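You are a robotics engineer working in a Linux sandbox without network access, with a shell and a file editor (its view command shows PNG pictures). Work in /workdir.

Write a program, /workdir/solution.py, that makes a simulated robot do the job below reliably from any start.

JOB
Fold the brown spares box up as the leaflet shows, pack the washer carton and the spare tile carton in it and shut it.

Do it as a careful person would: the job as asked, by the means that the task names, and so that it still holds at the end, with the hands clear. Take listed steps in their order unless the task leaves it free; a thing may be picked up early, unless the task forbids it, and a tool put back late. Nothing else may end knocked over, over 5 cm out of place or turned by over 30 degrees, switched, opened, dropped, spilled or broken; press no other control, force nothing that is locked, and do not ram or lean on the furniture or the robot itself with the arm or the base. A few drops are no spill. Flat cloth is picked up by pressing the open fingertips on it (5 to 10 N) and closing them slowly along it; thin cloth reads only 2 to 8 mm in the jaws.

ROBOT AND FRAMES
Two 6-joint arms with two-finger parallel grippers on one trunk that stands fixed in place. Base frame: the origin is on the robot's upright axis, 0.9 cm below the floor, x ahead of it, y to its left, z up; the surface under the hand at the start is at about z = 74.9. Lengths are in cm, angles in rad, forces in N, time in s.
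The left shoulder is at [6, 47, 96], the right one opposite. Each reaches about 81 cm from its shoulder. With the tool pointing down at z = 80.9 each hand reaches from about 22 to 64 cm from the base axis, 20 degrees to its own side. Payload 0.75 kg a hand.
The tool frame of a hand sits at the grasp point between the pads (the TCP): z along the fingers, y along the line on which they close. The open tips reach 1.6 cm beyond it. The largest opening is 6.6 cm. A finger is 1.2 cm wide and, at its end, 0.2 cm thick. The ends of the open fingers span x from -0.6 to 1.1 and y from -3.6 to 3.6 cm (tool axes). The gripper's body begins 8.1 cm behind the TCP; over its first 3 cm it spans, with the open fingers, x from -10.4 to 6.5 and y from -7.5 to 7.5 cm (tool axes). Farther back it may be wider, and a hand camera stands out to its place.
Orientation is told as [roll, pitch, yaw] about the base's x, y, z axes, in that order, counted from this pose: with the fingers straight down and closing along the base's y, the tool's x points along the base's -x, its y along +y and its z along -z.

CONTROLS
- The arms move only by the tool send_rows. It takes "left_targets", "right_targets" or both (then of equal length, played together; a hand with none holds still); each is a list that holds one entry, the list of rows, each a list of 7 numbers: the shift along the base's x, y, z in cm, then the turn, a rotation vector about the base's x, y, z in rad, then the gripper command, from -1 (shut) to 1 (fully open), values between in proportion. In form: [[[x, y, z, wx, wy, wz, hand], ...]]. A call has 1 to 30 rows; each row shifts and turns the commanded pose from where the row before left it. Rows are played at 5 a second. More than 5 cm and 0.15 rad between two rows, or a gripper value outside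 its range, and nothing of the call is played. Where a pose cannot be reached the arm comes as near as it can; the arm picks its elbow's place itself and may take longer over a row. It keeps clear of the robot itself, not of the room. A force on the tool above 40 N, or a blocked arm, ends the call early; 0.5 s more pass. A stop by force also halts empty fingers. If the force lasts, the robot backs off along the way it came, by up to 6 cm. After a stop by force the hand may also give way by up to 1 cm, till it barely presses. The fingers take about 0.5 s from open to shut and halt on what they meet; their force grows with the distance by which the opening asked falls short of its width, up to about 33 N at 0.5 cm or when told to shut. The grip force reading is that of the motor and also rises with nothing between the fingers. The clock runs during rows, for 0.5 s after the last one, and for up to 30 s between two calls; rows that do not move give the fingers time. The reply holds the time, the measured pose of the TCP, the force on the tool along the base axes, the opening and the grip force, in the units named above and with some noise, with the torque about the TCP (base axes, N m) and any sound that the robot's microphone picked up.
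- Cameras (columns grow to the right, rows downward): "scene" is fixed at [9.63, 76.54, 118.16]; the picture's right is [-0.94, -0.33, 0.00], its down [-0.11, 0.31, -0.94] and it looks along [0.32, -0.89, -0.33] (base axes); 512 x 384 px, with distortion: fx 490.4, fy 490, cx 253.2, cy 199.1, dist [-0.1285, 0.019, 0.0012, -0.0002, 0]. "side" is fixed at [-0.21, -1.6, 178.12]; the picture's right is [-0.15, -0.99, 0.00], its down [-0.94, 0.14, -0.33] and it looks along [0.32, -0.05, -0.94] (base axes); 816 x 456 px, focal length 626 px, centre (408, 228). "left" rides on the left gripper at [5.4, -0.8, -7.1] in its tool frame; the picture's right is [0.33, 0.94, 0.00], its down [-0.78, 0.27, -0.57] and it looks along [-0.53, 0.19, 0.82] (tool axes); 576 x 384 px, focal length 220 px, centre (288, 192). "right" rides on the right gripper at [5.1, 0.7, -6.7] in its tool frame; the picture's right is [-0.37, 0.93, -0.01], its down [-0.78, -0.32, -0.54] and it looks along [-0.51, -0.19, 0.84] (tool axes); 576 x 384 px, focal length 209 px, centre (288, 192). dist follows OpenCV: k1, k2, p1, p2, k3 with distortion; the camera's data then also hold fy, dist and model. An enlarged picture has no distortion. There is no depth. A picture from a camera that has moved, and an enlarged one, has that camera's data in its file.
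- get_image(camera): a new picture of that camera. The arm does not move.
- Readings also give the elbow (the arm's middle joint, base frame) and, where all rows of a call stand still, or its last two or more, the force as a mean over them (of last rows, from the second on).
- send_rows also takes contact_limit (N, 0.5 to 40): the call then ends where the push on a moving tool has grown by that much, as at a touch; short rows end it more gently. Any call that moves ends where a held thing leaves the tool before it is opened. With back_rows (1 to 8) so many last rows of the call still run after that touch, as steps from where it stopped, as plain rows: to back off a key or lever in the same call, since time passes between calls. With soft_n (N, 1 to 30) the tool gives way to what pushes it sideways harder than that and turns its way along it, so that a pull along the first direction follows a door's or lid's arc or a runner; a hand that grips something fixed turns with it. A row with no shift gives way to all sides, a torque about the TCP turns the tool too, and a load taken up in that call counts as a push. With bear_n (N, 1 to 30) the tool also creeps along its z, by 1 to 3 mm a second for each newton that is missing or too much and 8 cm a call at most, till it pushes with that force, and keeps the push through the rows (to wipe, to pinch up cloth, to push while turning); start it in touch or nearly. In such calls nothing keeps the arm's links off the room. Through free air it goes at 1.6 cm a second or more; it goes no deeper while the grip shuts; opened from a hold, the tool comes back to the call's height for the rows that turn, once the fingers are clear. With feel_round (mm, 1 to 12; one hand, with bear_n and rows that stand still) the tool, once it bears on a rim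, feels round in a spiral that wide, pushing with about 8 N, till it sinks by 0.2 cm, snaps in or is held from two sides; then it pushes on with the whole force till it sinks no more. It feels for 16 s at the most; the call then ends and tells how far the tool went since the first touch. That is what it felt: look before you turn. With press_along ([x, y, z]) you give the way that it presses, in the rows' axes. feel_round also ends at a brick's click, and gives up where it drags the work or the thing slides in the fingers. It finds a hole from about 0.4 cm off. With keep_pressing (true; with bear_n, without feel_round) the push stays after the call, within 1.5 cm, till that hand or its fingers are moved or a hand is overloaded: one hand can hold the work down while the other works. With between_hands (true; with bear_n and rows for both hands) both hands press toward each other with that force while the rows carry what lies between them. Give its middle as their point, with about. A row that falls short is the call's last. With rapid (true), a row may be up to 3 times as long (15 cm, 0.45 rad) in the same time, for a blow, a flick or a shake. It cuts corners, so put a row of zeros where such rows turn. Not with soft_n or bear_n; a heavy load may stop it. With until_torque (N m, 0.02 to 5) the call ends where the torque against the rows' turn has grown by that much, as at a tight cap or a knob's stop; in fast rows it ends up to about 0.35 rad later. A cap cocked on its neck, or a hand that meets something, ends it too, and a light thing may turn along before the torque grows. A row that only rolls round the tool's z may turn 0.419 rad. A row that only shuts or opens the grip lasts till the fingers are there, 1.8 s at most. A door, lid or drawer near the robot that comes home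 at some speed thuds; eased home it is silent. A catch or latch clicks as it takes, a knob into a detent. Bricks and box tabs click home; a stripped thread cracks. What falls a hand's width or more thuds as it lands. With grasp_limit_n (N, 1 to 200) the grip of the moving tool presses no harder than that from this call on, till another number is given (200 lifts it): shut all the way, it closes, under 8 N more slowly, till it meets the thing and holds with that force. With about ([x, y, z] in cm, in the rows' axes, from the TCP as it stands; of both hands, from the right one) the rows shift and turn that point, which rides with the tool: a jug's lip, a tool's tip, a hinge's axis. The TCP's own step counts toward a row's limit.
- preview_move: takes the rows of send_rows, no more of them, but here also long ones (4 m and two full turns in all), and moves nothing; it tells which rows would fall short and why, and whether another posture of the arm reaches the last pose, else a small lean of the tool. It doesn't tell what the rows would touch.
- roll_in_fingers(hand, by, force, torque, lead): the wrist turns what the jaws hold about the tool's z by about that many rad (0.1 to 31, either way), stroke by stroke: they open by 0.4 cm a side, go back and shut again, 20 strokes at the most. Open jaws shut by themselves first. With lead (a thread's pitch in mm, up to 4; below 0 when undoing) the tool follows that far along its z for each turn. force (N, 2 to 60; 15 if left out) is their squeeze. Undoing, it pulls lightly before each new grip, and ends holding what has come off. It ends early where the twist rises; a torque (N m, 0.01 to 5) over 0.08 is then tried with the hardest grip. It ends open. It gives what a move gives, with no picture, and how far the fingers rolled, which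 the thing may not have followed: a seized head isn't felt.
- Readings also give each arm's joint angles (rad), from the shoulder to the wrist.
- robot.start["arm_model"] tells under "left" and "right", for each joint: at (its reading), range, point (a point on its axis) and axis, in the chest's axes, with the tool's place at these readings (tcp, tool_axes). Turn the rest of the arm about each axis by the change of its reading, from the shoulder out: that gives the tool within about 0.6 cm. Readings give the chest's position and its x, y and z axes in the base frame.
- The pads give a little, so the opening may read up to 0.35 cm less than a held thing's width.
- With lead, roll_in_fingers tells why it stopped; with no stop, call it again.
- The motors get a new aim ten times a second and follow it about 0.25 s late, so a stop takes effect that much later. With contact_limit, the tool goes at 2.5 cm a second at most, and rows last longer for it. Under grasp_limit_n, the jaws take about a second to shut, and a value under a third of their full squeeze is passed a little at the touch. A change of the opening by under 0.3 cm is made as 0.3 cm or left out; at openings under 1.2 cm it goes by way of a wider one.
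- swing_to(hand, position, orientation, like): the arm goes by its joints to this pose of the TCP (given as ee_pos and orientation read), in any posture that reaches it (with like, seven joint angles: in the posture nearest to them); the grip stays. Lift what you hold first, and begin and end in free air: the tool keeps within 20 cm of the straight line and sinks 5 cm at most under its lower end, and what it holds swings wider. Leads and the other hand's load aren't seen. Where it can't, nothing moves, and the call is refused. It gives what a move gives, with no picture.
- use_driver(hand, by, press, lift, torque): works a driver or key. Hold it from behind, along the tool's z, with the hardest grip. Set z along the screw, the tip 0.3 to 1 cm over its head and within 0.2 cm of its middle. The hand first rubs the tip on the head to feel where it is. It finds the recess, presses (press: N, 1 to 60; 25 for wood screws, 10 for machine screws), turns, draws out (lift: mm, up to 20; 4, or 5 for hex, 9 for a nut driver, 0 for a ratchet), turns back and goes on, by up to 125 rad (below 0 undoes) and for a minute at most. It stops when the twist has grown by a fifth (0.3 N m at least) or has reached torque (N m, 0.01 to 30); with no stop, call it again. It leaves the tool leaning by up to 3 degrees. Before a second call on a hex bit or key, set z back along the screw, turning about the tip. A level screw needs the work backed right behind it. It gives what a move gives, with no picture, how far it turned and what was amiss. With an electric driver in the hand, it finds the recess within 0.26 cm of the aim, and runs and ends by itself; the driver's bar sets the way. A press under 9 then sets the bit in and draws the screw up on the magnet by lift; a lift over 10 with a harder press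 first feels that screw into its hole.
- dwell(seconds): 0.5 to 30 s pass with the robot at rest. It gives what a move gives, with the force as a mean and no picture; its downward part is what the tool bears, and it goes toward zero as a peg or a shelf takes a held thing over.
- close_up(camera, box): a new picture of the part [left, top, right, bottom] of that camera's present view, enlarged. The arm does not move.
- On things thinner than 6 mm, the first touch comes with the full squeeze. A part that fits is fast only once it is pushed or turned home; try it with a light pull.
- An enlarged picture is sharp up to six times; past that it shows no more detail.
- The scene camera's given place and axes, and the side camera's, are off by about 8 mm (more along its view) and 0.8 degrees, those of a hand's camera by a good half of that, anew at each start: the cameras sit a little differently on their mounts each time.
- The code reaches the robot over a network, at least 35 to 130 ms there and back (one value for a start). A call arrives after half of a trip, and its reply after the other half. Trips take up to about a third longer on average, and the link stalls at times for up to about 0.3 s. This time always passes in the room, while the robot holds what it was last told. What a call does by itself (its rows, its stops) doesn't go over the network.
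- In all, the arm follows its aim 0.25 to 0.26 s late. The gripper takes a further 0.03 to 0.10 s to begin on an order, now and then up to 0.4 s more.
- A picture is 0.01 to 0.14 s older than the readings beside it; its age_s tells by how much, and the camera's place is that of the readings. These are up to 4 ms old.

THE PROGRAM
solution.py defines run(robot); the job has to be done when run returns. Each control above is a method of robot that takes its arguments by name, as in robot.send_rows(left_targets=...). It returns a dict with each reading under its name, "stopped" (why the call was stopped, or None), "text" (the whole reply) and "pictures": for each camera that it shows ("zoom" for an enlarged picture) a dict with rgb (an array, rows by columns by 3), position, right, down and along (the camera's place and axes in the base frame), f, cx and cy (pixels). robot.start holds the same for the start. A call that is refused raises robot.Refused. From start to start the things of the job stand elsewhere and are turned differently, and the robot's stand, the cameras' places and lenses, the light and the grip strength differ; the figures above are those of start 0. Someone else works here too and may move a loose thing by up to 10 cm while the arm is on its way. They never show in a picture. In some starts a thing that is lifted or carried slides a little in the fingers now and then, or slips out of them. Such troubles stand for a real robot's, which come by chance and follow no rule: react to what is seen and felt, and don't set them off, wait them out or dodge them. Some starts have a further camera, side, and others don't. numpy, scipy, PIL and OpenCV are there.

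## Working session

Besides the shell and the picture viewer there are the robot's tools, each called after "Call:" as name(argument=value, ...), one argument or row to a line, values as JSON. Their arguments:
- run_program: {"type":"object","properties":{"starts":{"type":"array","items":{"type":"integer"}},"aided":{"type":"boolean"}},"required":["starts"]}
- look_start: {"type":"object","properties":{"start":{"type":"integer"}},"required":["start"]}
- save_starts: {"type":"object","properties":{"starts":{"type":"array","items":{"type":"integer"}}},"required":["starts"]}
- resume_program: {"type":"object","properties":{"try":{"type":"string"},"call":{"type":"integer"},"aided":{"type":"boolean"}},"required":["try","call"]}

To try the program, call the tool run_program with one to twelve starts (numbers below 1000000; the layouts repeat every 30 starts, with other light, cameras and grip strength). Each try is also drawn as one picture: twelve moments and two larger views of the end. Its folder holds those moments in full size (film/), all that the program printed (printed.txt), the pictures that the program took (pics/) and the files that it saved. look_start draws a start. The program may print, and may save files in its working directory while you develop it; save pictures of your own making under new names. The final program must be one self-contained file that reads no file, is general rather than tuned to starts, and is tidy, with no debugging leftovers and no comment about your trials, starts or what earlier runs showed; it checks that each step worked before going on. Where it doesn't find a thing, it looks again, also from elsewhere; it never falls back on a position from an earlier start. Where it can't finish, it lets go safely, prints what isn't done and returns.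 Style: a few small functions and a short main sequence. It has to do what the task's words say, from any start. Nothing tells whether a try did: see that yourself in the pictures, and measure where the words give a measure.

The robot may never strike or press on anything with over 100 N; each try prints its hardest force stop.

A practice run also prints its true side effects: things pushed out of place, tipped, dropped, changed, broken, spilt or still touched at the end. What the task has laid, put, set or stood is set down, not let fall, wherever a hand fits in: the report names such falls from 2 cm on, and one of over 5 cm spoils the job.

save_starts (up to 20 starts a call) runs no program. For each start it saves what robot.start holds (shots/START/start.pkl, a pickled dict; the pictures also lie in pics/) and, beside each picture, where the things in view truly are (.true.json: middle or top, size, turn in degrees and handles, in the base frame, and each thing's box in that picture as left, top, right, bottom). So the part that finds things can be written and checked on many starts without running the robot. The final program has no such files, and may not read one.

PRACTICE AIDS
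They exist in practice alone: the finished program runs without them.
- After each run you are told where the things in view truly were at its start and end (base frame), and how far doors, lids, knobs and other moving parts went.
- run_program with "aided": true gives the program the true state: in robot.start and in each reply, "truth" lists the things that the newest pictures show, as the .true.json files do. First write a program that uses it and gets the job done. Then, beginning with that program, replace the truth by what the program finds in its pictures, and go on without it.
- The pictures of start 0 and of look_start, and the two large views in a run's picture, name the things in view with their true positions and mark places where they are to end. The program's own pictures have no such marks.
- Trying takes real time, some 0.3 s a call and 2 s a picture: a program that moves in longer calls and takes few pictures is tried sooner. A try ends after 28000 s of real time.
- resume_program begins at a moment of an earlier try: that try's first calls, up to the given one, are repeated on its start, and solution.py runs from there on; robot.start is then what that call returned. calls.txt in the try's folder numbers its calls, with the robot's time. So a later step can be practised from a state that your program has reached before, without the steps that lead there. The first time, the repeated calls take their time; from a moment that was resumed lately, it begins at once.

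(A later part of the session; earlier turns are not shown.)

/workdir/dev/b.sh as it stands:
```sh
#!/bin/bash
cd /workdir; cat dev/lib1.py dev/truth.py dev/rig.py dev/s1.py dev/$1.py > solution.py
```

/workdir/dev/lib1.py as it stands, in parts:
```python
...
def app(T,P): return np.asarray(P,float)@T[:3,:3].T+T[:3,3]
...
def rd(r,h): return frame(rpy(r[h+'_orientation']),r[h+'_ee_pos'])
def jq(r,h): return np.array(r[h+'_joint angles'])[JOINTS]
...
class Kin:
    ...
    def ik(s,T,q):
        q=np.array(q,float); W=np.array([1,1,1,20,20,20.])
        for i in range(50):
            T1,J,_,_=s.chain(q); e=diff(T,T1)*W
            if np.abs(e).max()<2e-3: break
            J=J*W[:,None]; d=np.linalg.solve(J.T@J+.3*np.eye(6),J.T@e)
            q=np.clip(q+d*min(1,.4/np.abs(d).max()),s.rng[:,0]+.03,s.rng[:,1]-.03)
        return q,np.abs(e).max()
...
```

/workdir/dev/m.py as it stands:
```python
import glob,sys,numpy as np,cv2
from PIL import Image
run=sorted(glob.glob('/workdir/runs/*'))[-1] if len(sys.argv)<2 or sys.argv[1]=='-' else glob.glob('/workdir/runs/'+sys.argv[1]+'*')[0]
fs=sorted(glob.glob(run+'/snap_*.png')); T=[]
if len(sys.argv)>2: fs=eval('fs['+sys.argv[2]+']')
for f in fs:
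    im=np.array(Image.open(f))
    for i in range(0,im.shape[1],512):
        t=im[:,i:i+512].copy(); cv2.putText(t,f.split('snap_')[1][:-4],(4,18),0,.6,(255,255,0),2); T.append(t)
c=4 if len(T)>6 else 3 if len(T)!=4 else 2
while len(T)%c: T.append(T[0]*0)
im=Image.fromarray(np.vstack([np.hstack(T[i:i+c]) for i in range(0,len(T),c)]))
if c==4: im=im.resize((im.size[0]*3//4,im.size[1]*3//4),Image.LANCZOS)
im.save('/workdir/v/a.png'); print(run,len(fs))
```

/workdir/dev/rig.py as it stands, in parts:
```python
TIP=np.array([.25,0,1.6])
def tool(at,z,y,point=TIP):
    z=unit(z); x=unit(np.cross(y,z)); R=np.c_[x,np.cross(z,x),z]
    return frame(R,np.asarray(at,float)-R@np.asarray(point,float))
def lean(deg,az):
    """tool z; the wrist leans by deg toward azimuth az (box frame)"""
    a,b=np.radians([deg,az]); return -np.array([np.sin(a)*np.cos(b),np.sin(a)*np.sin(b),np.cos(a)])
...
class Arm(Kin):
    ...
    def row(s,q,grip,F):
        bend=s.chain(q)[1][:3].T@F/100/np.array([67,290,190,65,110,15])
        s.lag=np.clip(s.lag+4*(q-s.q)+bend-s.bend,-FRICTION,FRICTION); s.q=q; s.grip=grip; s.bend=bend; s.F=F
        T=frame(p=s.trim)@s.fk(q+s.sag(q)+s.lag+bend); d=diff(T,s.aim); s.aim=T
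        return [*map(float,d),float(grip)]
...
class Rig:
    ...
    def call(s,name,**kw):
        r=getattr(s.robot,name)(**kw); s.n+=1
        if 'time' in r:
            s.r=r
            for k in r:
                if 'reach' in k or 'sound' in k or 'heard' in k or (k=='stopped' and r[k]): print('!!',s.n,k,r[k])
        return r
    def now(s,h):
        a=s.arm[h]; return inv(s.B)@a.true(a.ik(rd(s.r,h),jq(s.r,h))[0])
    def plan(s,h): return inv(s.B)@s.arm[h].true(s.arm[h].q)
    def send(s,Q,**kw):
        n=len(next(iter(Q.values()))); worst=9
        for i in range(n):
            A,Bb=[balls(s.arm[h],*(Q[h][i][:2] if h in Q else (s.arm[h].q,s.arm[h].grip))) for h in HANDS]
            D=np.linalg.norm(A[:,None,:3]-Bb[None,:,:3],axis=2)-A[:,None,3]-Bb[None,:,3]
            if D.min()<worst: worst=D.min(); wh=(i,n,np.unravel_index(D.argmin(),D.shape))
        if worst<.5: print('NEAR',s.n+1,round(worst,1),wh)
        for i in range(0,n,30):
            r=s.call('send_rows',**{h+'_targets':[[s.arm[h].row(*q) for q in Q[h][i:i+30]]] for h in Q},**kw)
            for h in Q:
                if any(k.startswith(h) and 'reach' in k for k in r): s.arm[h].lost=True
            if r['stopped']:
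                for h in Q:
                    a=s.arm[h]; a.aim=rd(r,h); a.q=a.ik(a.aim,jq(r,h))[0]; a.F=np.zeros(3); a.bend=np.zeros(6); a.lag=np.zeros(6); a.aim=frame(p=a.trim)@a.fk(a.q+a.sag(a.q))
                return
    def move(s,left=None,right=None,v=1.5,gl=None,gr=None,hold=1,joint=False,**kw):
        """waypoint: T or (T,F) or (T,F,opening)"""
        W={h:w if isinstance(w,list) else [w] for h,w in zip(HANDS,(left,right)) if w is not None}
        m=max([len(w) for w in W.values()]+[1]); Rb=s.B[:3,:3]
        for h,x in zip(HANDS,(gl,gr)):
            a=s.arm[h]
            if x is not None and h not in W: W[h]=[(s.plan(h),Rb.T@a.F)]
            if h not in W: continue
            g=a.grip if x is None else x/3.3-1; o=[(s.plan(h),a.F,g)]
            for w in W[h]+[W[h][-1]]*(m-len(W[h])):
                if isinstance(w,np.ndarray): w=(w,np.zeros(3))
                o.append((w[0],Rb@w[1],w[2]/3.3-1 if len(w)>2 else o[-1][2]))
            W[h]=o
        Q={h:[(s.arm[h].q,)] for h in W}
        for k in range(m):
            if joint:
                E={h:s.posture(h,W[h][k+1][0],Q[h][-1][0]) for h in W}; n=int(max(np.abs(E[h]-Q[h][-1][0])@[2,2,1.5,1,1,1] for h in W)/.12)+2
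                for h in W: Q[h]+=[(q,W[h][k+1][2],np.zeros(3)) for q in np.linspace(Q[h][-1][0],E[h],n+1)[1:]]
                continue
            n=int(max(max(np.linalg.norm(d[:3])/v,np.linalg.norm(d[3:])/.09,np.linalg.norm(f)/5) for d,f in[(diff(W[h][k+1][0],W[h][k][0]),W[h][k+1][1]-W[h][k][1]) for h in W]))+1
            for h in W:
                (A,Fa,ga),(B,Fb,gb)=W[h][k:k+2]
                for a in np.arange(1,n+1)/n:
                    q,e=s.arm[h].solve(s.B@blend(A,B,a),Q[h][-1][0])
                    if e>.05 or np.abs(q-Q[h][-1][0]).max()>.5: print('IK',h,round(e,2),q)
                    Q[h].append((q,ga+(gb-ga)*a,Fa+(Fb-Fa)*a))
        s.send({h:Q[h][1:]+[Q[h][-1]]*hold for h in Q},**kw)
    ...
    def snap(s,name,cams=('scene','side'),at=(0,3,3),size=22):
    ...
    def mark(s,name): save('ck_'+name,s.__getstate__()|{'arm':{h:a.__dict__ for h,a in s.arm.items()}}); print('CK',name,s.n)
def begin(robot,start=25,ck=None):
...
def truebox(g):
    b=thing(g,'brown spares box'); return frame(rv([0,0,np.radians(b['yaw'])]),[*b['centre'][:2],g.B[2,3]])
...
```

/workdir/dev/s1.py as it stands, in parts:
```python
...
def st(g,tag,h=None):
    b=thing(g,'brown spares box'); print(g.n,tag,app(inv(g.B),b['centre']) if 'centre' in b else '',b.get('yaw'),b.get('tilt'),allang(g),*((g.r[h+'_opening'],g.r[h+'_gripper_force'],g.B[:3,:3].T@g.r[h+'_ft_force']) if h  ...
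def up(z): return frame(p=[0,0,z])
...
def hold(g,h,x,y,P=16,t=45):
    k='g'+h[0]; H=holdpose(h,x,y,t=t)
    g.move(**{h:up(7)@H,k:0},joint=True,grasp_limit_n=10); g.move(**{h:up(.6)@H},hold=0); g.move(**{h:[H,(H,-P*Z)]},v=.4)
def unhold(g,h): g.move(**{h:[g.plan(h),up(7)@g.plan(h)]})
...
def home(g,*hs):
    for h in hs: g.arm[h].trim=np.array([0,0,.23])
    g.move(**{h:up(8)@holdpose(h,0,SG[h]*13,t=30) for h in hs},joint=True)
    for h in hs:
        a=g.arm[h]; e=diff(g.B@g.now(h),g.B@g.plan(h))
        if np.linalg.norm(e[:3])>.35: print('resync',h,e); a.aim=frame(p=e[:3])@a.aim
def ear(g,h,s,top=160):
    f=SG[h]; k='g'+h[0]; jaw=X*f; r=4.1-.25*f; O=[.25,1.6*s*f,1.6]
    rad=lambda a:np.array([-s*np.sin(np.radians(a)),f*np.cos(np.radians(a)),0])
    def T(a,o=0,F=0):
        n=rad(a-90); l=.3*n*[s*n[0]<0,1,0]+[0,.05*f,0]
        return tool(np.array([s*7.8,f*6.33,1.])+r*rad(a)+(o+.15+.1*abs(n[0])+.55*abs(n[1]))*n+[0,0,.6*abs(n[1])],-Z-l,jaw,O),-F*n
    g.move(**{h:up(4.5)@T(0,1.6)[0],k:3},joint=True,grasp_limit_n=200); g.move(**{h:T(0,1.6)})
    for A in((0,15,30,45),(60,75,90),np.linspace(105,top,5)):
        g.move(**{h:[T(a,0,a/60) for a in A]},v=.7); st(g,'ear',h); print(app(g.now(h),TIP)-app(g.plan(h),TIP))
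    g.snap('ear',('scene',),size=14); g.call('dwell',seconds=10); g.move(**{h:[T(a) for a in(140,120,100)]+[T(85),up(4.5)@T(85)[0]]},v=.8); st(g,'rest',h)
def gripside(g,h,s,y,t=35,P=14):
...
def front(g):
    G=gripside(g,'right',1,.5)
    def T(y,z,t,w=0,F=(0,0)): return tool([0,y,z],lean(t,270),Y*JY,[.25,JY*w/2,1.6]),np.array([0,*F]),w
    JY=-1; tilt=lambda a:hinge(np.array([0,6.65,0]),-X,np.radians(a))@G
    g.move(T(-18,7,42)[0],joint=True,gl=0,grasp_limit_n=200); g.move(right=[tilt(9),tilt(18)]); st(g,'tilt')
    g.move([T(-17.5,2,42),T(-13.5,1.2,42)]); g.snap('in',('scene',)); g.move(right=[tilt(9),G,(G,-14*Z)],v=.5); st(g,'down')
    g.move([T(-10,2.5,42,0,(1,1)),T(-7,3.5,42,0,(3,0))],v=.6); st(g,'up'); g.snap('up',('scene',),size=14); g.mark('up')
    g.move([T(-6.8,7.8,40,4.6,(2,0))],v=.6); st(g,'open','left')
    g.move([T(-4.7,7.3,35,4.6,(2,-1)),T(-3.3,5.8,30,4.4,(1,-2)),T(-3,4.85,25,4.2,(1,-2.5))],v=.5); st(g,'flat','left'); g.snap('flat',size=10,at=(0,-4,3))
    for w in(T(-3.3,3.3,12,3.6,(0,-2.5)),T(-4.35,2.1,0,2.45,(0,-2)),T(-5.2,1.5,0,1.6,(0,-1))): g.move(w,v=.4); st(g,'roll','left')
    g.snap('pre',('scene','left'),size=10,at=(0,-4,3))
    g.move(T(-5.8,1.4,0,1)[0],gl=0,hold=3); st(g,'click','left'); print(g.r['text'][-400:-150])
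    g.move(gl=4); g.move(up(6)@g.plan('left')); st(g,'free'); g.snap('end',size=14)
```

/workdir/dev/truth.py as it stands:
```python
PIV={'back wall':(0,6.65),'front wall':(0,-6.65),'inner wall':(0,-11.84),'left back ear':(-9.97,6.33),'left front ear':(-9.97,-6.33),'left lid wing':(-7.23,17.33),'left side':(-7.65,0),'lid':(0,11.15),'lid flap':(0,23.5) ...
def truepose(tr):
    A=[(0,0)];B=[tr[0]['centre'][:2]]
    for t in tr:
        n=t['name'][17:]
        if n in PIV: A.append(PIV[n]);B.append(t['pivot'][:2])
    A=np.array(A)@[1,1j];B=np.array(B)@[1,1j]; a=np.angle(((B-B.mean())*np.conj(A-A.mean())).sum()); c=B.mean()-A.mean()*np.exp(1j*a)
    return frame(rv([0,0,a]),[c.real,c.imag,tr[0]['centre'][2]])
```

Call:
resume_program(
  try="040_start25",
  call=186,
  aided=true,
)

```text
start 25: the program ran to its end; ended at 557 s after 24 calls; force stops 0; side effects: spares box right side is still touched; picture: runs/041_start25/film.png
truly, at the start (base frame, cm): brown spares box middle [33.1, -1.1, 73.2], turned -98.0 degrees; washer carton middle [30.9, 19.5, 74.0], turned 36.0 degrees; brown spares box inside top [33.2, -1.1, 73.3], turned -98.0 degrees; spare tile carton middle [42.1, 13.7, 74.0], turned 139.0 degrees; brown spares box right side middle [31.6, -10.9, 73.2], turned to -0.0 degrees (shut 90.0, open 0.0); brown spares box back wall middle [41.9, -2.4, 73.2], turned to -0.0 degrees (shut 90.0, open 0.0); brown spares box right back ear middle [40.4, -12.1, 73.2], turned to 0.0 degrees (shut 90.0, open 0.0); brown spares box front wall middle [24.2, 0.3, 73.2], turned to -0.0 degrees (shut 90.0, open 0.0); brown spares box right front ear middle [22.5, -9.5, 73.2], turned to -0.0 degrees (shut 90.0, open 0.0); brown spares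 box wall top middle [21.7, 0.6, 73.2], turned to -0.0 degrees (shut 90.0, open 0.0); brown spares box left side middle [34.5, 8.8, 73.2], turned to -0.0 degrees (shut 90.0, open 0.0); brown spares box left back ear middle [43.3, 7.4, 73.2], turned to 0.0 degrees (shut 90.0, open 0.0); brown spares box lid middle [50.2, -3.6, 73.2], turned to -0.0 degrees (shut 90.0, open 0.0); brown spares box right lid wing middle [49.2, -12.4, 73.2], turned to 0.0 degrees (shut 90.0, open 0.0); brown spares box inner wall middle [19.2, 1.0, 73.2], turned to 0.0 degrees (shut 90.0, open 0.0); leaflet middle [62.8, 29.7, 86.3], turned -92.0 degrees
truly, at the end (base frame, cm): brown spares box middle [35.1, 0.6, 73.2], turned 178.0 degrees; washer carton middle [29.8, 30.1, 74.0], turned -1.0 degrees; brown spares box inside top [35.1, 0.4, 73.3], turned 178.0 degrees; spare tile carton middle [40.8, 30.2, 74.0], turned -180.0 degrees; brown spares box right side middle [27.4, 0.9, 75.4], turned to 90.0 degrees (shut 90.0, open 0.0); brown spares box inner wall middle [35.3, 8.0, 78.5], turned to 57.8 degrees (shut 90.0, open 0.0); brown spares box right back ear middle [29.7, -5.0, 75.4], turned to 102.3 degrees (shut 90.0, open 0.0); brown spares box wall top middle [35.4, 10.0, 77.1], turned to 41.3 degrees (shut 90.0, open 0.0); brown spares box front wall middle [35.3, 8.7, 75.0], turned to 52.2 degrees (shut 90.0, open 0.0); brown spares box left front ear middle [40.5, 6.9, 75.8], turned to 86.9 degrees (shut 90.0, open 0.0); brown spares box right front ear middle [30.5, 7.1, 75.4], turned to 89.6 degrees (shut 90.0, open 0.0); brown spares box back wall middle [34.8, -8.3, 73.2], turned to 0.0 degrees (shut 90.0, open 0.0); brown spares box left side middle [43.1, 0.4, 75.4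], turned to 80.7 degrees (shut 90.0, open 0.0); brown spares box left back ear middle [40.4, -5.6, 75.8], turned to 96.3 degrees (shut 90.0, open 0.0); brown spares box right lid wing middle [25.7, -16.7, 73.2], turned to 0.7 degrees (shut 90.0, open 0.0); brown spares box lid middle [34.5, -16.7, 73.2], turned to -0.0 degrees (shut 90.0, open 0.0)
truly, parts that move: brown spares box right side turns from 90 (shut) to 0 (open) degrees: -0 at the start, -0 to 92 on the way, 90 at the end; brown spares box back wall turns from 90 (shut) to 0 (open) degrees: -0 at the start, -0.7 to 11.4 on the way, 0 at the end; brown spares box right back ear turns from 90 (shut) to 0 (open) degrees: 0 at the start, -1.1 to 171.4 on the way, 102.3 at the end; brown spares box front wall turns from 90 (shut) to 0 (open) degrees: -0 at the start, -0 to 91.6 on the way, 52.2 at the end; brown spares box right front ear turns from 90 (shut) to 0 (open) degrees: -0 at the start, -1.1 to 168.4 on the way, 89.6 at the end; brown spares box wall top turns from 90 (shut) to 0 (open) degrees: -0 at the start, -0 to 82.1 on the way, 41.3 at the end; brown spares box left side turns from 90 (shut) to 0 (open) degrees: -0 at the start, -0 to 92.1 on the way, 80.7 at the end; brown spares box left back ear turns from 90 (shut) to 0 (open) degrees: 0 at the start, -1.3 to 161.6 on the way, 96.3 at the end
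189 grip [0.3  0.1  0.25] 180.0 1 LBE=96 LFE=98 LS=72 RBE=103 RFE=101 RS=92 0.24 29.1 [2.7 2.5 1.4]
191 tilt [0.5  0.1  2.25] -179.0 16 BW=11 LBE=96 LFE=98 LS=72 L=4 RBE=102 RFE=101 RS=90
194 down [0.4  0.2  0.45] 179.0 2 FW=22 IW=7 LBE=96 LFE=98 LS=72 L=1 RBE=102 RFE=101 RS=92 WT=8
195 up [0.4  0.3  0.25] 178.0 1 FW=86 IW=1 LBE=96 LFE=98 LS=72 RBE=102 RFE=101 RS=91 WT=1
CK up 196
197 open [0.3  0.4  0.15] 178.0 0 FW=88 IW=2 LBE=96 LFE=98 LS=72 RBE=102 RFE=101 RLW=1 RS=89 WT=3 4.53 0.1 [-2.1  1.1 -3.4]
198 flat [0.3  0.4  0.15] 178.0 0 FW=92 IW=12 LBE=96 LFE=116 LS=86 RBE=102 RFE=114 RLW=1 RS=89 WT=75 4.22 0.1 [ 3.8 -5.8  5.9]
201 roll [0.3  0.4  0.15] 178.0 0 FW=92 IW=12 LBE=96 LFE=117 LS=90 RBE=102 RFE=113 RLW=1 RS=90 WT=82 3.54 0.1 [  6.9 -11.4  18.6]
202 roll [0.3  0.5  0.15] 178.0 0 FW=91 IW=55 LBE=96 LFE=109 LS=92 RBE=102 RFE=108 RLW=1 RS=91 WT=59 2.84 10.7 [ 5.8 -6.6 21.1]
203 roll [0.3  0.5  0.15] 178.0 0 FW=91 IW=102 LBE=96 LFE=97 LS=92 RBE=102 RFE=96 RLW=1 RS=92 WT=44 1.78 10.8 [ 4.5 -4.6 22.8]
206 click [0.3  0.4  0.15] 178.0 0 FW=90 IW=108 LBE=96 LFE=90 LS=88 RBE=102 RFE=90 RLW=1 RS=90 WT=72 0.84 32.4 [-2.9  6.4  1.4]
 1.3, 15.1]
right_mean force: [1.49, 1.39, 15.08]
right_torque: [0.03, -0.02, -0.1]
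right_opening: 0.22
right_gripper_force: 17.5
right_joint angles: [1.021, 0.66, 0.0, 1.82, 1.148, 0.342, -1.587]
right_elbow: [18.1, -27.29, 116.0]
left joints allow 
208 free [0.3  0.4  0.15] 178.0 0 FW=52 IW=58 LBE=96 LFE=87 LS=81 RBE=102 RFE=90 RLW=1 RS=90 WT=41
CK g 210
```

```bash
cd /workdir; python3 dev/m.py
```

```text
/workdir/runs/041_start25 5
```

View /workdir/v/a.png

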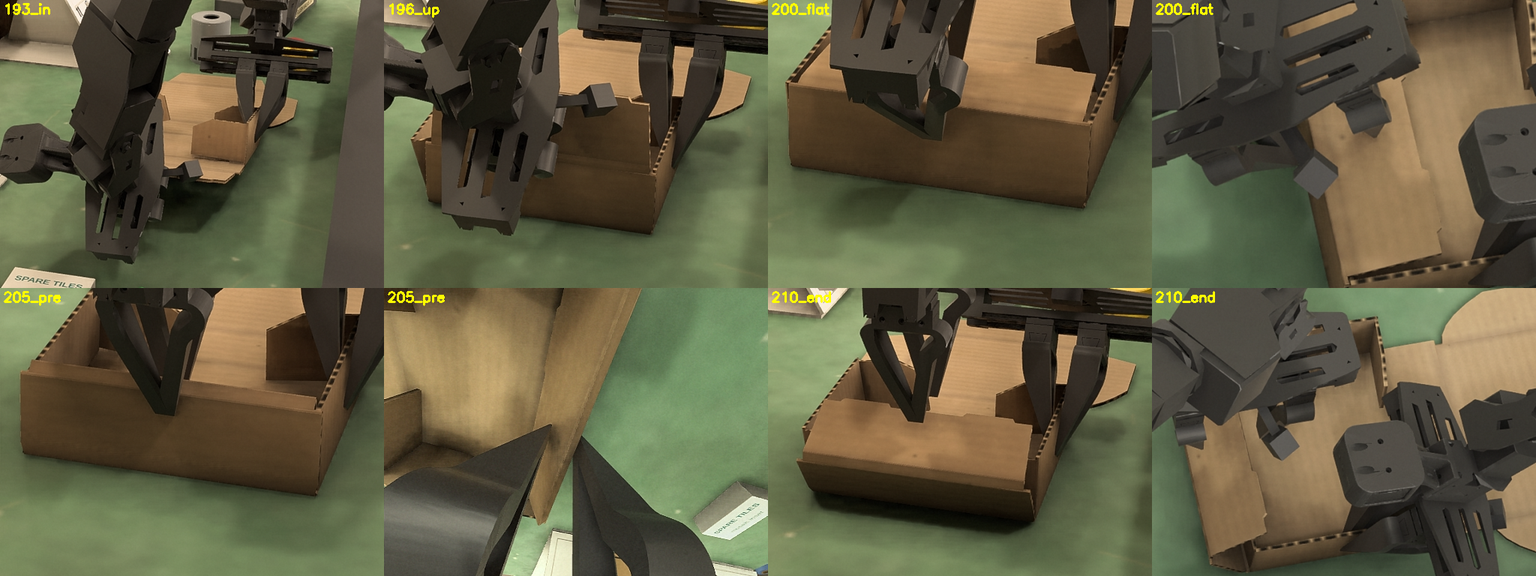

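```bash
cd /workdir; python3 - <<'E'
s=open('dev/s1.py').read()
s=s.replace("""g.mark('up')
""","""g.mark('up')
def roll(g):
    JY=-1
    def T(y,z,t,w=0,F=(0,0)): return tool([0,y,z],lean(t,270),Y*JY,[.25,JY*w/2,1.6]),np.array([0,*F]),w
""")
s=s.replace("""print(g.r['text'][-400:-150])
""","""print(app(g.now('left'),TIP))
    for G,P in((12,10),(12,20),(25,28)):
        g.move((g.now('left'),-P*Z),gl=0,grasp_limit_n=G,hold=3); st(g,'press','left'); print(app(g.now('left'),TIP))
    g.move(g.now('left'))
""")
open('dev/s1.py','w').write(s)
E
cat > dev/e14.py <<'E'
def run(robot):
    g=begin(robot,ck='041_start25/ck_up'); g.B=truebox(g); roll(g); g.mark('g')
E
dev/b.sh e14
```

```text
(no output)
```

Call:
resume_program(
  try="041_start25",
  call=196,
  aided=true,
)

```text
start 25: the program ran to its end; ended at 564 s after 18 calls; force stops 0; side effects: spares box right side is still touched; picture: runs/042_start25/film.png
truly, at the start (base frame, cm): brown spares box middle [33.1, -1.1, 73.2], turned -98.0 degrees; washer carton middle [30.9, 19.5, 74.0], turned 36.0 degrees; brown spares box inside top [33.2, -1.1, 73.3], turned -98.0 degrees; spare tile carton middle [42.1, 13.7, 74.0], turned 139.0 degrees; brown spares box right side middle [31.6, -10.9, 73.2], turned to -0.0 degrees (shut 90.0, open 0.0); brown spares box back wall middle [41.9, -2.4, 73.2], turned to -0.0 degrees (shut 90.0, open 0.0); brown spares box right back ear middle [40.4, -12.1, 73.2], turned to 0.0 degrees (shut 90.0, open 0.0); brown spares box front wall middle [24.2, 0.3, 73.2], turned to -0.0 degrees (shut 90.0, open 0.0); brown spares box right front ear middle [22.5, -9.5, 73.2], turned to -0.0 degrees (shut 90.0, open 0.0); brown spares box wall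 top middle [21.7, 0.6, 73.2], turned to -0.0 degrees (shut 90.0, open 0.0); brown spares box left side middle [34.5, 8.8, 73.2], turned to -0.0 degrees (shut 90.0, open 0.0); brown spares box left back ear middle [43.3, 7.4, 73.2], turned to 0.0 degrees (shut 90.0, open 0.0); brown spares box lid middle [50.2, -3.6, 73.2], turned to -0.0 degrees (shut 90.0, open 0.0); brown spares box right lid wing middle [49.2, -12.4, 73.2], turned to 0.0 degrees (shut 90.0, open 0.0); brown spares box inner wall middle [19.2, 1.0, 73.2], turned to 0.0 degrees (shut 90.0, open 0.0); leaflet middle [62.8, 29.7, 86.3], turned -92.0 degrees
truly, at the end (base frame, cm): brown spares box middle [35.2, 0.4, 73.2], turned 177.0 degrees; washer carton middle [29.8, 30.1, 74.0], turned -1.0 degrees; brown spares box inside top [35.2, 0.2, 73.3], turned 177.0 degrees; spare tile carton middle [40.8, 30.2, 74.0], turned -180.0 degrees; brown spares box right side middle [27.5, 0.8, 75.4], turned to 89.4 degrees (shut 90.0, open 0.0); brown spares box inner wall middle [35.6, 7.7, 78.3], turned to 56.1 degrees (shut 90.0, open 0.0); brown spares box right back ear middle [29.7, -5.1, 75.4], turned to 102.3 degrees (shut 90.0, open 0.0); brown spares box wall top middle [35.7, 9.7, 77.1], turned to 47.4 degrees (shut 90.0, open 0.0); brown spares box front wall middle [35.6, 8.4, 75.0], turned to 52.2 degrees (shut 90.0, open 0.0); brown spares box right front ear middle [30.7, 7.0, 75.4], turned to 89.6 degrees (shut 90.0, open 0.0); brown spares box left front ear middle [40.7, 6.6, 75.8], turned to 86.5 degrees (shut 90.0, open 0.0); brown spares box back wall middle [34.6, -8.5, 73.2], turned to 0.0 degrees (shut 90.0, open 0.0); brown spares box left side middle [43.2, -0.1, 75.4], turned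 to 80.7 degrees (shut 90.0, open 0.0); brown spares box left back ear middle [40.3, -6.0, 75.8], turned to 96.3 degrees (shut 90.0, open 0.0); brown spares box right lid wing middle [25.3, -16.7, 73.2], turned to 0.8 degrees (shut 90.0, open 0.0); brown spares box lid middle [34.2, -16.9, 73.2], turned to -0.0 degrees (shut 90.0, open 0.0)
truly, parts that move: brown spares box right side turns from 90 (shut) to 0 (open) degrees: -0 at the start, -0 to 92 on the way, 89.4 at the end; brown spares box back wall turns from 90 (shut) to 0 (open) degrees: -0 at the start, -0 to 11.4 on the way, 0 at the end; brown spares box right back ear turns from 90 (shut) to 0 (open) degrees: 0 at the start, 0 to 102.6 on the way, 102.3 at the end; brown spares box front wall turns from 90 (shut) to 0 (open) degrees: -0 at the start, -0 to 91.6 on the way, 52.2 at the end; brown spares box right front ear turns from 90 (shut) to 0 (open) degrees: -0 at the start, -0 to 114.4 on the way, 89.6 at the end; brown spares box wall top turns from 90 (shut) to 0 (open) degrees: -0 at the start, -0 to 89.1 on the way, 47.4 at the end; brown spares box left side turns from 90 (shut) to 0 (open) degrees: -0 at the start, -0 to 91.9 on the way, 80.7 at the end; brown spares box left back ear turns from 90 (shut) to 0 (open) degrees: 0 at the start, 0 to 96.6 on the way, 96.3 at the end
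197 open [-0.11  0.2   0.15] 177.0 0 FW=88 IW=2 LBE=96 LFE=98 LS=72 RBE=102 RFE=101 RLW=1 RS=89 WT=4 4.62 0.1 [-2.33  0.92 -2.5 ]
198 flat [-0.11  0.2   0.15] 177.0 0 FW=92 IW=12 LBE=96 LFE=116 LS=86 RBE=102 RFE=114 RLW=1 RS=89 WT=74 4.29 0.1 [ 3.71 -6.07  5.6 ]
201 roll [-0.11  0.2   0.15] 177.0 0 FW=92 IW=13 LBE=96 LFE=117 LS=91 RBE=102 RFE=110 RLW=1 RS=90 WT=82 3.52 0.0 [  7.88 -10.63  18.9 ]
202 roll [-0.11  0.2   0.15] 177.0 0 FW=91 IW=42 LBE=96 LFE=114 LS=92 RBE=102 RFE=108 RLW=1 RS=90 WT=66 3.06 18.9 [  7.37 -10.35  22.9 ]
203 roll [-0.11  0.2   0.15] 177.0 0 FW=89 IW=73 LBE=96 LFE=90 LS=89 RBE=102 RFE=90 RLW=1 RS=90 WT=89 1.72 10.0 [ 0.81 -0.37  7.3 ]
206 click [-0.11  0.2   0.15] 177.0 0 FW=89 IW=79 LBE=96 LFE=90 LS=89 RBE=102 RFE=90 RLW=1 RS=90 WT=85 1.56 32.9 [-3.37  4.69  3.  ]
[-0.37 -5.83  2.1 ]
207 press [-0.11  0.2   0.15] 177.0 0 FW=89 IW=79 LBE=96 LFE=90 LS=89 RBE=102 RFE=90 RLW=1 RS=90 WT=85 1.61 14.5 [0.39 0.41 4.6 ]
[-0.36 -5.83  2.1 ]
208 press [-0.11  0.2   0.15] 177.0 0 FW=88 IW=79 LBE=96 LFE=90 LS=89 RBE=102 RFE=90 RLW=1 RS=90 WT=85 1.58 14.3 [-0.3   0.09 19.  ]
[-0.37 -5.84  2.06]
209 press [-0.11  0.2   0.15] 177.0 0 FW=88 IW=84 LBE=96 LFE=90 LS=89 RBE=102 RFE=90 RLW=1 RS=90 WT=82 1.5 30.0 [-1.63  3.65 28.  ]
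[-0.38 -5.87  2.04]
212 free [-0.21  0.29  0.15] 177.0 0 FW=52 IW=56 LBE=96 LFE=86 LS=81 RBE=102 RFE=90 RLW=1 RS=89 WT=47
CK g 214
```

```bash
cd /workdir; python3 - <<'E'
s=open('dev/s1.py').read()
a=s.index("    g.snap('pre'")
s=s[:a]+'''    g.mark('pre')
def click(g):
    JY=-1
    def T(y,z,t,w=0,F=(0,0)): return tool([0,y,z],lean(t,270),Y*JY,[.25,JY*w/2,1.6]),np.array([0,*F]),w
    N=g.now('left'); z=app(N,TIP)[2]; print(app(N,TIP))
    g.move((T(-5.8,z+.1,4,1)[0],2*Z),gl=0,hold=3,grasp_limit_n=16); st(g,'shut','left'); print(app(g.now('left'),TIP))
    for G,P in((16,10),(16,20),(28,28)):
        g.move((g.now('left'),-P*Z),gl=0,grasp_limit_n=G,hold=3); st(g,'press','left'); print(app(g.now('left'),TIP))
    g.move(g.now('left'))
    g.move(gl=4); g.move(up(6)@g.plan('left')); st(g,'free'); g.snap('end',size=14)
'''
s=s.replace("g.snap('ear',('scene',),size=14); ","").replace("for a in(140,120,100)","for a in(120,100)").replace("st(g,'ear',h); print(app(g.now(h),TIP)-app(g.plan(h),TIP))","A[0]>90 and st(g,'ear',h)")
open('dev/s1.py','w').write(s)
E
cat > dev/e14.py <<'E'
def run(robot):
    g=begin(robot,ck='040_start25/ck_e2')
    hold(g,'left',0,-9,16); ear(g,'right',1,138); ear(g,'right',-1,143); unhold(g,'left'); home(g,*HANDS); g.B=truebox(g)
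    hold(g,'right',0,10,16); ear(g,'left',1,135); ear(g,'left',-1,138); unhold(g,'right'); home(g,*HANDS); g.mark('f')
    g.B=truebox(g); front(g); roll(g); click(g); g.mark('g')
E
dev/b.sh e14
```

```text
(no output)
```

Call:
resume_program(
  try="040_start25",
  call=142,
  aided=true,
)

```text
start 25: the program ran to its end; ended at 558 s after 64 calls; force stops 0; side effects: spares box right side is still touched; picture: runs/043_start25/film.png
truly, at the start (base frame, cm): brown spares box middle [33.1, -1.1, 73.2], turned -98.0 degrees; washer carton middle [30.9, 19.5, 74.0], turned 36.0 degrees; brown spares box inside top [33.2, -1.1, 73.3], turned -98.0 degrees; spare tile carton middle [42.1, 13.7, 74.0], turned 139.0 degrees; brown spares box right side middle [31.6, -10.9, 73.2], turned to -0.0 degrees (shut 90.0, open 0.0); brown spares box back wall middle [41.9, -2.4, 73.2], turned to -0.0 degrees (shut 90.0, open 0.0); brown spares box right back ear middle [40.4, -12.1, 73.2], turned to 0.0 degrees (shut 90.0, open 0.0); brown spares box front wall middle [24.2, 0.3, 73.2], turned to -0.0 degrees (shut 90.0, open 0.0); brown spares box right front ear middle [22.5, -9.5, 73.2], turned to -0.0 degrees (shut 90.0, open 0.0); brown spares box wall top middle [21.7, 0.6, 73.2], turned to -0.0 degrees (shut 90.0, open 0.0); brown spares box left side middle [34.5, 8.8, 73.2], turned to -0.0 degrees (shut 90.0, open 0.0); brown spares box left back ear middle [43.3, 7.4, 73.2], turned to 0.0 degrees (shut 90.0, open 0.0); brown spares box lid middle [50.2, -3.6, 73.2], turned to -0.0 degrees (shut 90.0, open 0.0); brown spares box right lid wing middle [49.2, -12.4, 73.2], turned to 0.0 degrees (shut 90.0, open 0.0); brown spares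 box inner wall middle [19.2, 1.0, 73.2], turned to 0.0 degrees (shut 90.0, open 0.0); leaflet middle [62.8, 29.7, 86.3], turned -92.0 degrees
truly, at the end (base frame, cm): brown spares box middle [34.9, 0.9, 73.2], turned 180.0 degrees; washer carton middle [29.8, 30.1, 74.0], turned -1.0 degrees; brown spares box inside top [34.9, 0.8, 73.3], turned 180.0 degrees; spare tile carton middle [40.8, 30.2, 74.0], turned -180.0 degrees; brown spares box right side middle [27.2, 1.0, 75.4], turned to 90.1 degrees (shut 90.0, open 0.0); brown spares box inner wall middle [34.9, 8.4, 78.7], turned to 35.0 degrees (shut 90.0, open 0.0); brown spares box right back ear middle [29.8, -5.5, 75.4], turned to 87.6 degrees (shut 90.0, open 0.0); brown spares box wall top middle [34.9, 10.3, 77.0], turned to 56.0 degrees (shut 90.0, open 0.0); brown spares box right front ear middle [30.1, 7.4, 75.4], turned to 87.3 degrees (shut 90.0, open 0.0); brown spares box front wall middle [34.9, 9.0, 74.9], turned to 51.7 degrees (shut 90.0, open 0.0); brown spares box left front ear middle [40.1, 7.6, 75.8], turned to 83.6 degrees (shut 90.0, open 0.0); brown spares box back wall middle [34.9, -8.0, 73.2], turned to -0.0 degrees (shut 90.0, open 0.0); brown spares box left side middle [42.9, 0.9, 75.4], turned to 80.7 degrees (shut 90.0, open 0.0); brown spares box left back ear middle [40.4, -5.6, 75.8], turned to 85.5 degrees (shut 90.0, open 0.0); brown spares box right lid wing middle [26.0, -16.6, 73.2], turned to 0.8 degrees (shut 90.0, open 0.0); brown spares box lid middle [34.9, -16.4, 73.2], turned to 0.0 degrees (shut 90.0, open 0.0)
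truly, parts that move: brown spares box right side turns from 90 (shut) to 0 (open) degrees: -0 at the start, -0 to 90.3 on the way, 90.1 at the end; brown spares box back wall turns from 90 (shut) to 0 (open) degrees: -0 at the start, -0.7 to 11.3 on the way, -0 at the end; brown spares box right back ear turns from 90 (shut) to 0 (open) degrees: 0 at the start, -1.1 to 147.6 on the way, 87.6 at the end; brown spares box front wall turns from 90 (shut) to 0 (open) degrees: -0 at the start, -0 to 90.9 on the way, 51.7 at the end; brown spares box right front ear turns from 90 (shut) to 0 (open) degrees: -0 at the start, -1.1 to 140.7 on the way, 87.3 at the end; brown spares box wall top turns from 90 (shut) to 0 (open) degrees: -0 at the start, -0 to 98.1 on the way, 56 at the end; brown spares box left side turns from 90 (shut) to 0 (open) degrees: -0 at the start, -0 to 91.7 on the way, 80.7 at the end; brown spares box left back ear turns from 90 (shut) to 0 (open) degrees: 0 at the start, -1.3 to 144.2 on the way, 85.5 at the end
0 0 LBE=-1 LFE=-1 LS=80 RBE=88 RFE=-1 RS=77 3.01 0.0 [-0.1 -0.4 -2.3]
157 ear [ 0.1  -0.1   0.15] -180.0 0 LBE=144 LFE=-1 LS=74 RBE=88 RFE=-1 RS=77 3.01 0.0 [2.6 4.6 0.9]
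159 rest [ 0.1  -0.1   0.15] -180.0 0 LBE=86 LFE=-1 LS=74 RBE=88 RFE=-1 RS=77 3.01 0.1 [-0.5  0.1 -3.3]
169 ear [0.   0.   0.15] -180.0 0 LBE=86 LS=74 RBE=88 RFE=141 RS=80 2.99 0.2 [ 1.9 -4.3  1.2]
171 rest [0.   0.   0.15] -180.0 0 LBE=86 LFE=-1 RBE=88 RFE=84 RS=77 2.99 0.0 [ 0.3 -0.4 -2.9]
176 ear [0.   0.   0.15] -180.0 0 LBE=86 LFE=140 LS=77 RBE=88 RFE=84 2.99 0.1 [ 1.8 -4.5  0.9]
178 rest [0.   0.1  0.15] -180.0 0 LBE=86 LFE=84 LS=75 RBE=88 RFE=84 2.99 0.0 [-0.  -0.1 -3.4]
CK f 180
183 grip [ 0.1  -0.    0.15] -180.0 0 LBE=86 LFE=84 LS=75 RBE=88 RFE=84 RS=83 0.46 1.5 [2.2 1.9 1.5]
185 tilt [0.4  0.4  2.25] -179.0 16 BW=11 LBE=86 LFE=84 LS=75 L=4 RBE=88 RFE=84 RS=90
188 down [0.4  0.3  0.15] 179.0 1 FW=22 IW=7 LBE=86 LFE=84 LS=75 RBE=88 RFE=84 RS=90 WT=9
189 up [0.4  0.4  0.15] 179.0 1 FW=83 IW=2 LBE=86 LFE=88 LS=75 RBE=88 RFE=89 RS=90 WT=1
CK up 190
191 open [0.3  0.6  0.15] 177.0 0 FW=86 IW=2 LBE=86 LFE=88 LS=75 RBE=88 RFE=89 RLW=1 RS=89 WT=3 4.62 0.0 [-2.1  1.3 -2.9]
192 flat [0.3  0.6  0.15] 177.0 0 FW=91 IW=12 LBE=86 LFE=105 LS=86 RBE=88 RFE=96 RLW=1 RS=89 WT=75 4.29 0.0 [ 3.3 -6.   6. ]
195 roll [0.3  0.6  0.15] 177.0 0 FW=91 IW=14 LBE=86 LFE=99 LS=92 RBE=88 RFE=90 RLW=1 RS=90 WT=94 3.61 0.2 [ 2.9 -3.2  7.7]
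!! 196 stopped stopped in row 4 (left hand): the held thing left the tool; the commanded pose is now the measured one
196 roll [0.3  0.6  0.15] 178.0 0 FW=90 IW=38 LBE=86 LFE=92 LS=90 RBE=88 RFE=90 RLW=1 RS=90 WT=98 2.44 1.6 [-0.8  0.   3.3]
197 roll [0.3  0.6  0.15] 178.0 0 FW=90 IW=58 LBE=86 LFE=90 LS=90 RBE=88 RFE=90 RLW=1 RS=90 WT=98 1.74 9.3 [-0.2  2.6 15.6]
CK pre 197
[-0.28 -5.32  2.53]
198 shut [0.5  0.1  0.15] -180.0 0 FW=89 IW=62 LBE=86 LFE=90 LS=90 RBE=88 RFE=90 RLW=1 RS=90 WT=97 1.61 15.5 [-2.5  6.2 -4. ]
[ 0.24 -5.95  2.62]
199 press [0.5  0.1  0.15] -180.0 0 FW=89 IW=62 LBE=86 LFE=90 LS=90 RBE=88 RFE=90 RLW=1 RS=90 WT=97 1.58 15.1 [-3.3  2.4 10.3]
[ 0.25 -5.94  2.58]
200 press [0.5  0.1  0.15] -180.0 0 FW=89 IW=62 LBE=86 LFE=90 LS=90 RBE=88 RFE=90 RLW=1 RS=90 WT=97 1.58 14.8 [-2.5  2.6 19.3]
[ 0.23 -5.93  2.54]
201 press [0.5  0.1  0.15] -180.0 0 FW=89 IW=62 LBE=86 LFE=90 LS=90 RBE=88 RFE=90 RLW=1 RS=90 WT=96 1.56 32.4 [-2.2  3.5 25.8]
[ 0.23 -5.92  2.52]
204 free [0.5  0.2  0.15] 180.0 0 FW=52 IW=35 LBE=86 LFE=84 LS=81 RBE=88 RFE=87 RLW=1 RS=90 WT=56
CK g 206
```

```bash
cd /workdir; python3 - <<'E'
s=open('dev/rig.py').read()
a=s.index("        for i in range(0,n,30):"); b=s.index("    def move(")
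s=s[:a]+'''        i=0
        while i<n:
            r=s.call('send_rows',**{h+'_targets':[[s.arm[h].row(*q) for q in Q[h][i:i+30]]] for h in Q},**kw)
            if not r['stopped']: i+=30; continue
            for h in Q: s.arm[h].aim=rd(r,h)
            if 'held thing' in r['stopped']: i+=int(r['stopped'].split('row ')[1].split()[0])-1; continue
            for h in Q:
                a=s.arm[h]; a.q=a.ik(a.aim,jq(r,h))[0]; a.F=np.zeros(3); a.bend=np.zeros(6); a.lag=np.zeros(6)
            return
'''+s[b:]
open('dev/rig.py','w').write(s)
s=open('dev/s1.py').read()
a=s.index("def roll")
s=s[:a]+'''def roll(g):
    JY=-1
    def T(y,z,t,w=0,F=(0,0)): return tool([0,y,z],lean(t,270),Y*JY,[.25,JY*w/2,1.6]),np.array([0,*F]),w
    def s2(t): st(g,t,'left'); print(app(g.now('left'),[.25,JY*g.r['left_opening']/2,1.6]))
    g.move([T(-6.8,8.3,40,4.8,(2,0))],v=.6)
    g.move([T(-4.4,7.7,35,4.8,(3,-1)),T(-2.9,6,30,4.8,(2,-3)),T(-2.6,4.85,22,4.6,(1,-4))],v=.5); s2('flat')
    for w in(T(-2.9,3.1,10,4,(0,-3)),T(-2.9,1.5,0,4,(0,-2)),T(-2.9,.45,0,4,(-1,-1))): g.move(w,v=.4); s2('roll')
    g.mark('pre')
    g.move(T(-5.2,.45,0,1.6),v=.3); s2('close')
    g.move(T(-5.8,.45,0,1)[0],gl=0,hold=3); s2('shut')
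    g.move((g.now('left'),-15*Z),hold=3); s2('press')
    g.move(g.now('left'))
    g.move(gl=4); g.move(up(6)@g.plan('left')); st(g,'free'); g.snap('end',size=14)
'''
open('dev/s1.py','w').write(s)
E
cat > dev/e14.py <<'E'
def run(robot):
    g=begin(robot,ck='043_start25/ck_up'); g.B=truebox(g); roll(g); g.mark('g')
E
dev/b.sh e14
```

```text
(no output)
```

Call:
resume_program(
  try="043_start25",
  call=190,
  aided=true,
)

```text
start 25: the program ran to its end; ended at 557 s after 14 calls; force stops 0; side effects: spares box right side is still touched; picture: runs/044_start25/film.png
truly, at the start (base frame, cm): brown spares box middle [33.1, -1.1, 73.2], turned -98.0 degrees; washer carton middle [30.9, 19.5, 74.0], turned 36.0 degrees; brown spares box inside top [33.2, -1.1, 73.3], turned -98.0 degrees; spare tile carton middle [42.1, 13.7, 74.0], turned 139.0 degrees; brown spares box right side middle [31.6, -10.9, 73.2], turned to -0.0 degrees (shut 90.0, open 0.0); brown spares box back wall middle [41.9, -2.4, 73.2], turned to -0.0 degrees (shut 90.0, open 0.0); brown spares box right back ear middle [40.4, -12.1, 73.2], turned to 0.0 degrees (shut 90.0, open 0.0); brown spares box front wall middle [24.2, 0.3, 73.2], turned to -0.0 degrees (shut 90.0, open 0.0); brown spares box right front ear middle [22.5, -9.5, 73.2], turned to -0.0 degrees (shut 90.0, open 0.0); brown spares box wall top middle [21.7, 0.6, 73.2], turned to -0.0 degrees (shut 90.0, open 0.0); brown spares box left side middle [34.5, 8.8, 73.2], turned to -0.0 degrees (shut 90.0, open 0.0); brown spares box left back ear middle [43.3, 7.4, 73.2], turned to 0.0 degrees (shut 90.0, open 0.0); brown spares box lid middle [50.2, -3.6, 73.2], turned to -0.0 degrees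 (shut 90.0, open 0.0); brown spares box right lid wing middle [49.2, -12.4, 73.2], turned to 0.0 degrees (shut 90.0, open 0.0); brown spares box inner wall middle [19.2, 1.0, 73.2], turned to 0.0 degrees (shut 90.0, open 0.0); leaflet middle [62.8, 29.7, 86.3], turned -92.0 degrees
truly, at the end (base frame, cm): brown spares box middle [34.8, 0.9, 73.2], turned 180.0 degrees; washer carton middle [29.8, 30.1, 74.0], turned -1.0 degrees; brown spares box inside top [34.8, 0.7, 73.3], turned 180.0 degrees; spare tile carton middle [40.8, 30.2, 74.0], turned -180.0 degrees; brown spares box right side middle [27.1, 0.9, 75.5], turned to 90.2 degrees (shut 90.0, open 0.0); brown spares box wall top middle [34.8, 7.2, 77.8], turned to 75.9 degrees (shut 90.0, open 0.0); brown spares box right back ear middle [29.6, -5.5, 75.4], turned to 87.5 degrees (shut 90.0, open 0.0); brown spares box inner wall middle [34.8, 6.8, 75.6], turned to 102.9 degrees (shut 90.0, open 0.0); brown spares box front wall middle [34.8, 7.5, 75.5], turned to 89.6 degrees (shut 90.0, open 0.0); brown spares box right front ear middle [30.0, 7.2, 75.4], turned to 89.6 degrees (shut 90.0, open 0.0); brown spares box left front ear middle [39.7, 7.1, 75.5], turned to 89.6 degrees (shut 90.0, open 0.0); brown spares box back wall middle [34.7, -8.1, 73.2], turned to 0.2 degrees (shut 90.0, open 0.0); brown spares box left side middle [42.5, 0.8, 75.4], turned to 88.5 degrees (shut 90.0, open 0.0); brown spares box left back ear middle [39.9, -5.7, 75.5], turned to 85.4 degrees (shut 90.0, open 0.0); brown spares box right lid wing middle [25.8, -16.7, 73.2], turned to 0.9 degrees (shut 90.0, open 0.0); brown spares box lid middle [34.6, -16.5, 73.2], turned to -0.0 degrees (shut 90.0, open 0.0)
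truly, parts that move: brown spares box right side turns from 90 (shut) to 0 (open) degrees: -0 at the start, -0 to 90.3 on the way, 90.2 at the end; brown spares box back wall turns from 90 (shut) to 0 (open) degrees: -0 at the start, -0.7 to 11.3 on the way, 0.2 at the end; brown spares box right back ear turns from 90 (shut) to 0 (open) degrees: 0 at the start, -1.1 to 147.6 on the way, 87.5 at the end; brown spares box front wall turns from 90 (shut) to 0 (open) degrees: -0 at the start, -0 to 90.7 on the way, 89.6 at the end; brown spares box right front ear turns from 90 (shut) to 0 (open) degrees: -0 at the start, -1.1 to 140.7 on the way, 89.6 at the end; brown spares box wall top turns from 90 (shut) to 0 (open) degrees: -0 at the start, -0 to 98.4 on the way, 75.9 at the end; brown spares box left side turns from 90 (shut) to 0 (open) degrees: -0 at the start, -0 to 91.5 on the way, 88.5 at the end; brown spares box left back ear turns from 90 (shut) to 0 (open) degrees: 0 at the start, -1.3 to 144.2 on the way, 85.4 at the end
192 flat [-0.1   0.2   0.15] 177.0 0 FW=91 IW=12 LBE=86 LFE=105 LS=87 RBE=88 RFE=93 RLW=1 RS=89 WT=78 4.51 0.1 [ 3.28 -4.74  4.6 ]
[-0.01 -2.84  4.74]
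193 roll [-0.1   0.2   0.15] 177.0 0 FW=91 IW=15 LBE=86 LFE=95 LS=91 RBE=88 RFE=90 RLW=1 RS=90 WT=98 3.92 0.3 [ 1.82 -1.37  4.3 ]
[-0.1  -2.81  3.3 ]
194 roll [-0.1   0.2   0.15] 177.0 0 FW=91 IW=34 LBE=86 LFE=93 LS=92 RBE=88 RFE=90 RLW=1 RS=90 WT=98 3.92 0.4 [ 1.65 -2.67  5.1 ]
[-0.14 -2.77  1.82]
195 roll [-0.1   0.2   0.15] 177.0 0 FW=90 IW=39 LBE=86 LFE=92 LS=91 RBE=88 RFE=90 RLW=1 RS=90 WT=98 3.94 0.6 [ 2.22 -0.86  3.4 ]
[-0.12 -2.8   0.67]
CK pre 195
!! 196 stopped stopped in row 5 (left hand): the held thing left the tool; the commanded pose is now the measured one
197 close [-0.    0.1   0.15] 179.0 0 FW=90 IW=108 LBE=86 LFE=90 LS=89 RBE=88 RFE=90 RLW=1 RS=90 WT=70 1.58 0.1 [-1.1  -0.22 -2.7 ]
[-0.17 -5.35  1.07]
198 shut [-0.    0.2   0.15] 178.0 0 FW=90 IW=107 LBE=85 LFE=90 LS=88 RBE=88 RFE=90 RLW=1 RS=90 WT=73 0.81 32.6 [-3.37  4.24  0.1 ]
[-0.27 -5.78  1.11]
199 press [0.1  0.   0.15] 179.0 0 FW=90 IW=107 LBE=85 LFE=90 LS=88 RBE=88 RFE=90 RLW=1 RS=90 WT=73 0.81 32.8 [-3.41  6.34  0.3 ]
[ 0.05 -6.03  1.03]
202 free [ 0.2  -0.2   0.15] 180.0 0 FW=90 IW=103 LBE=85 LFE=90 LS=88 RBE=88 RFE=90 RLW=1 RS=90 WT=76
CK g 204
```

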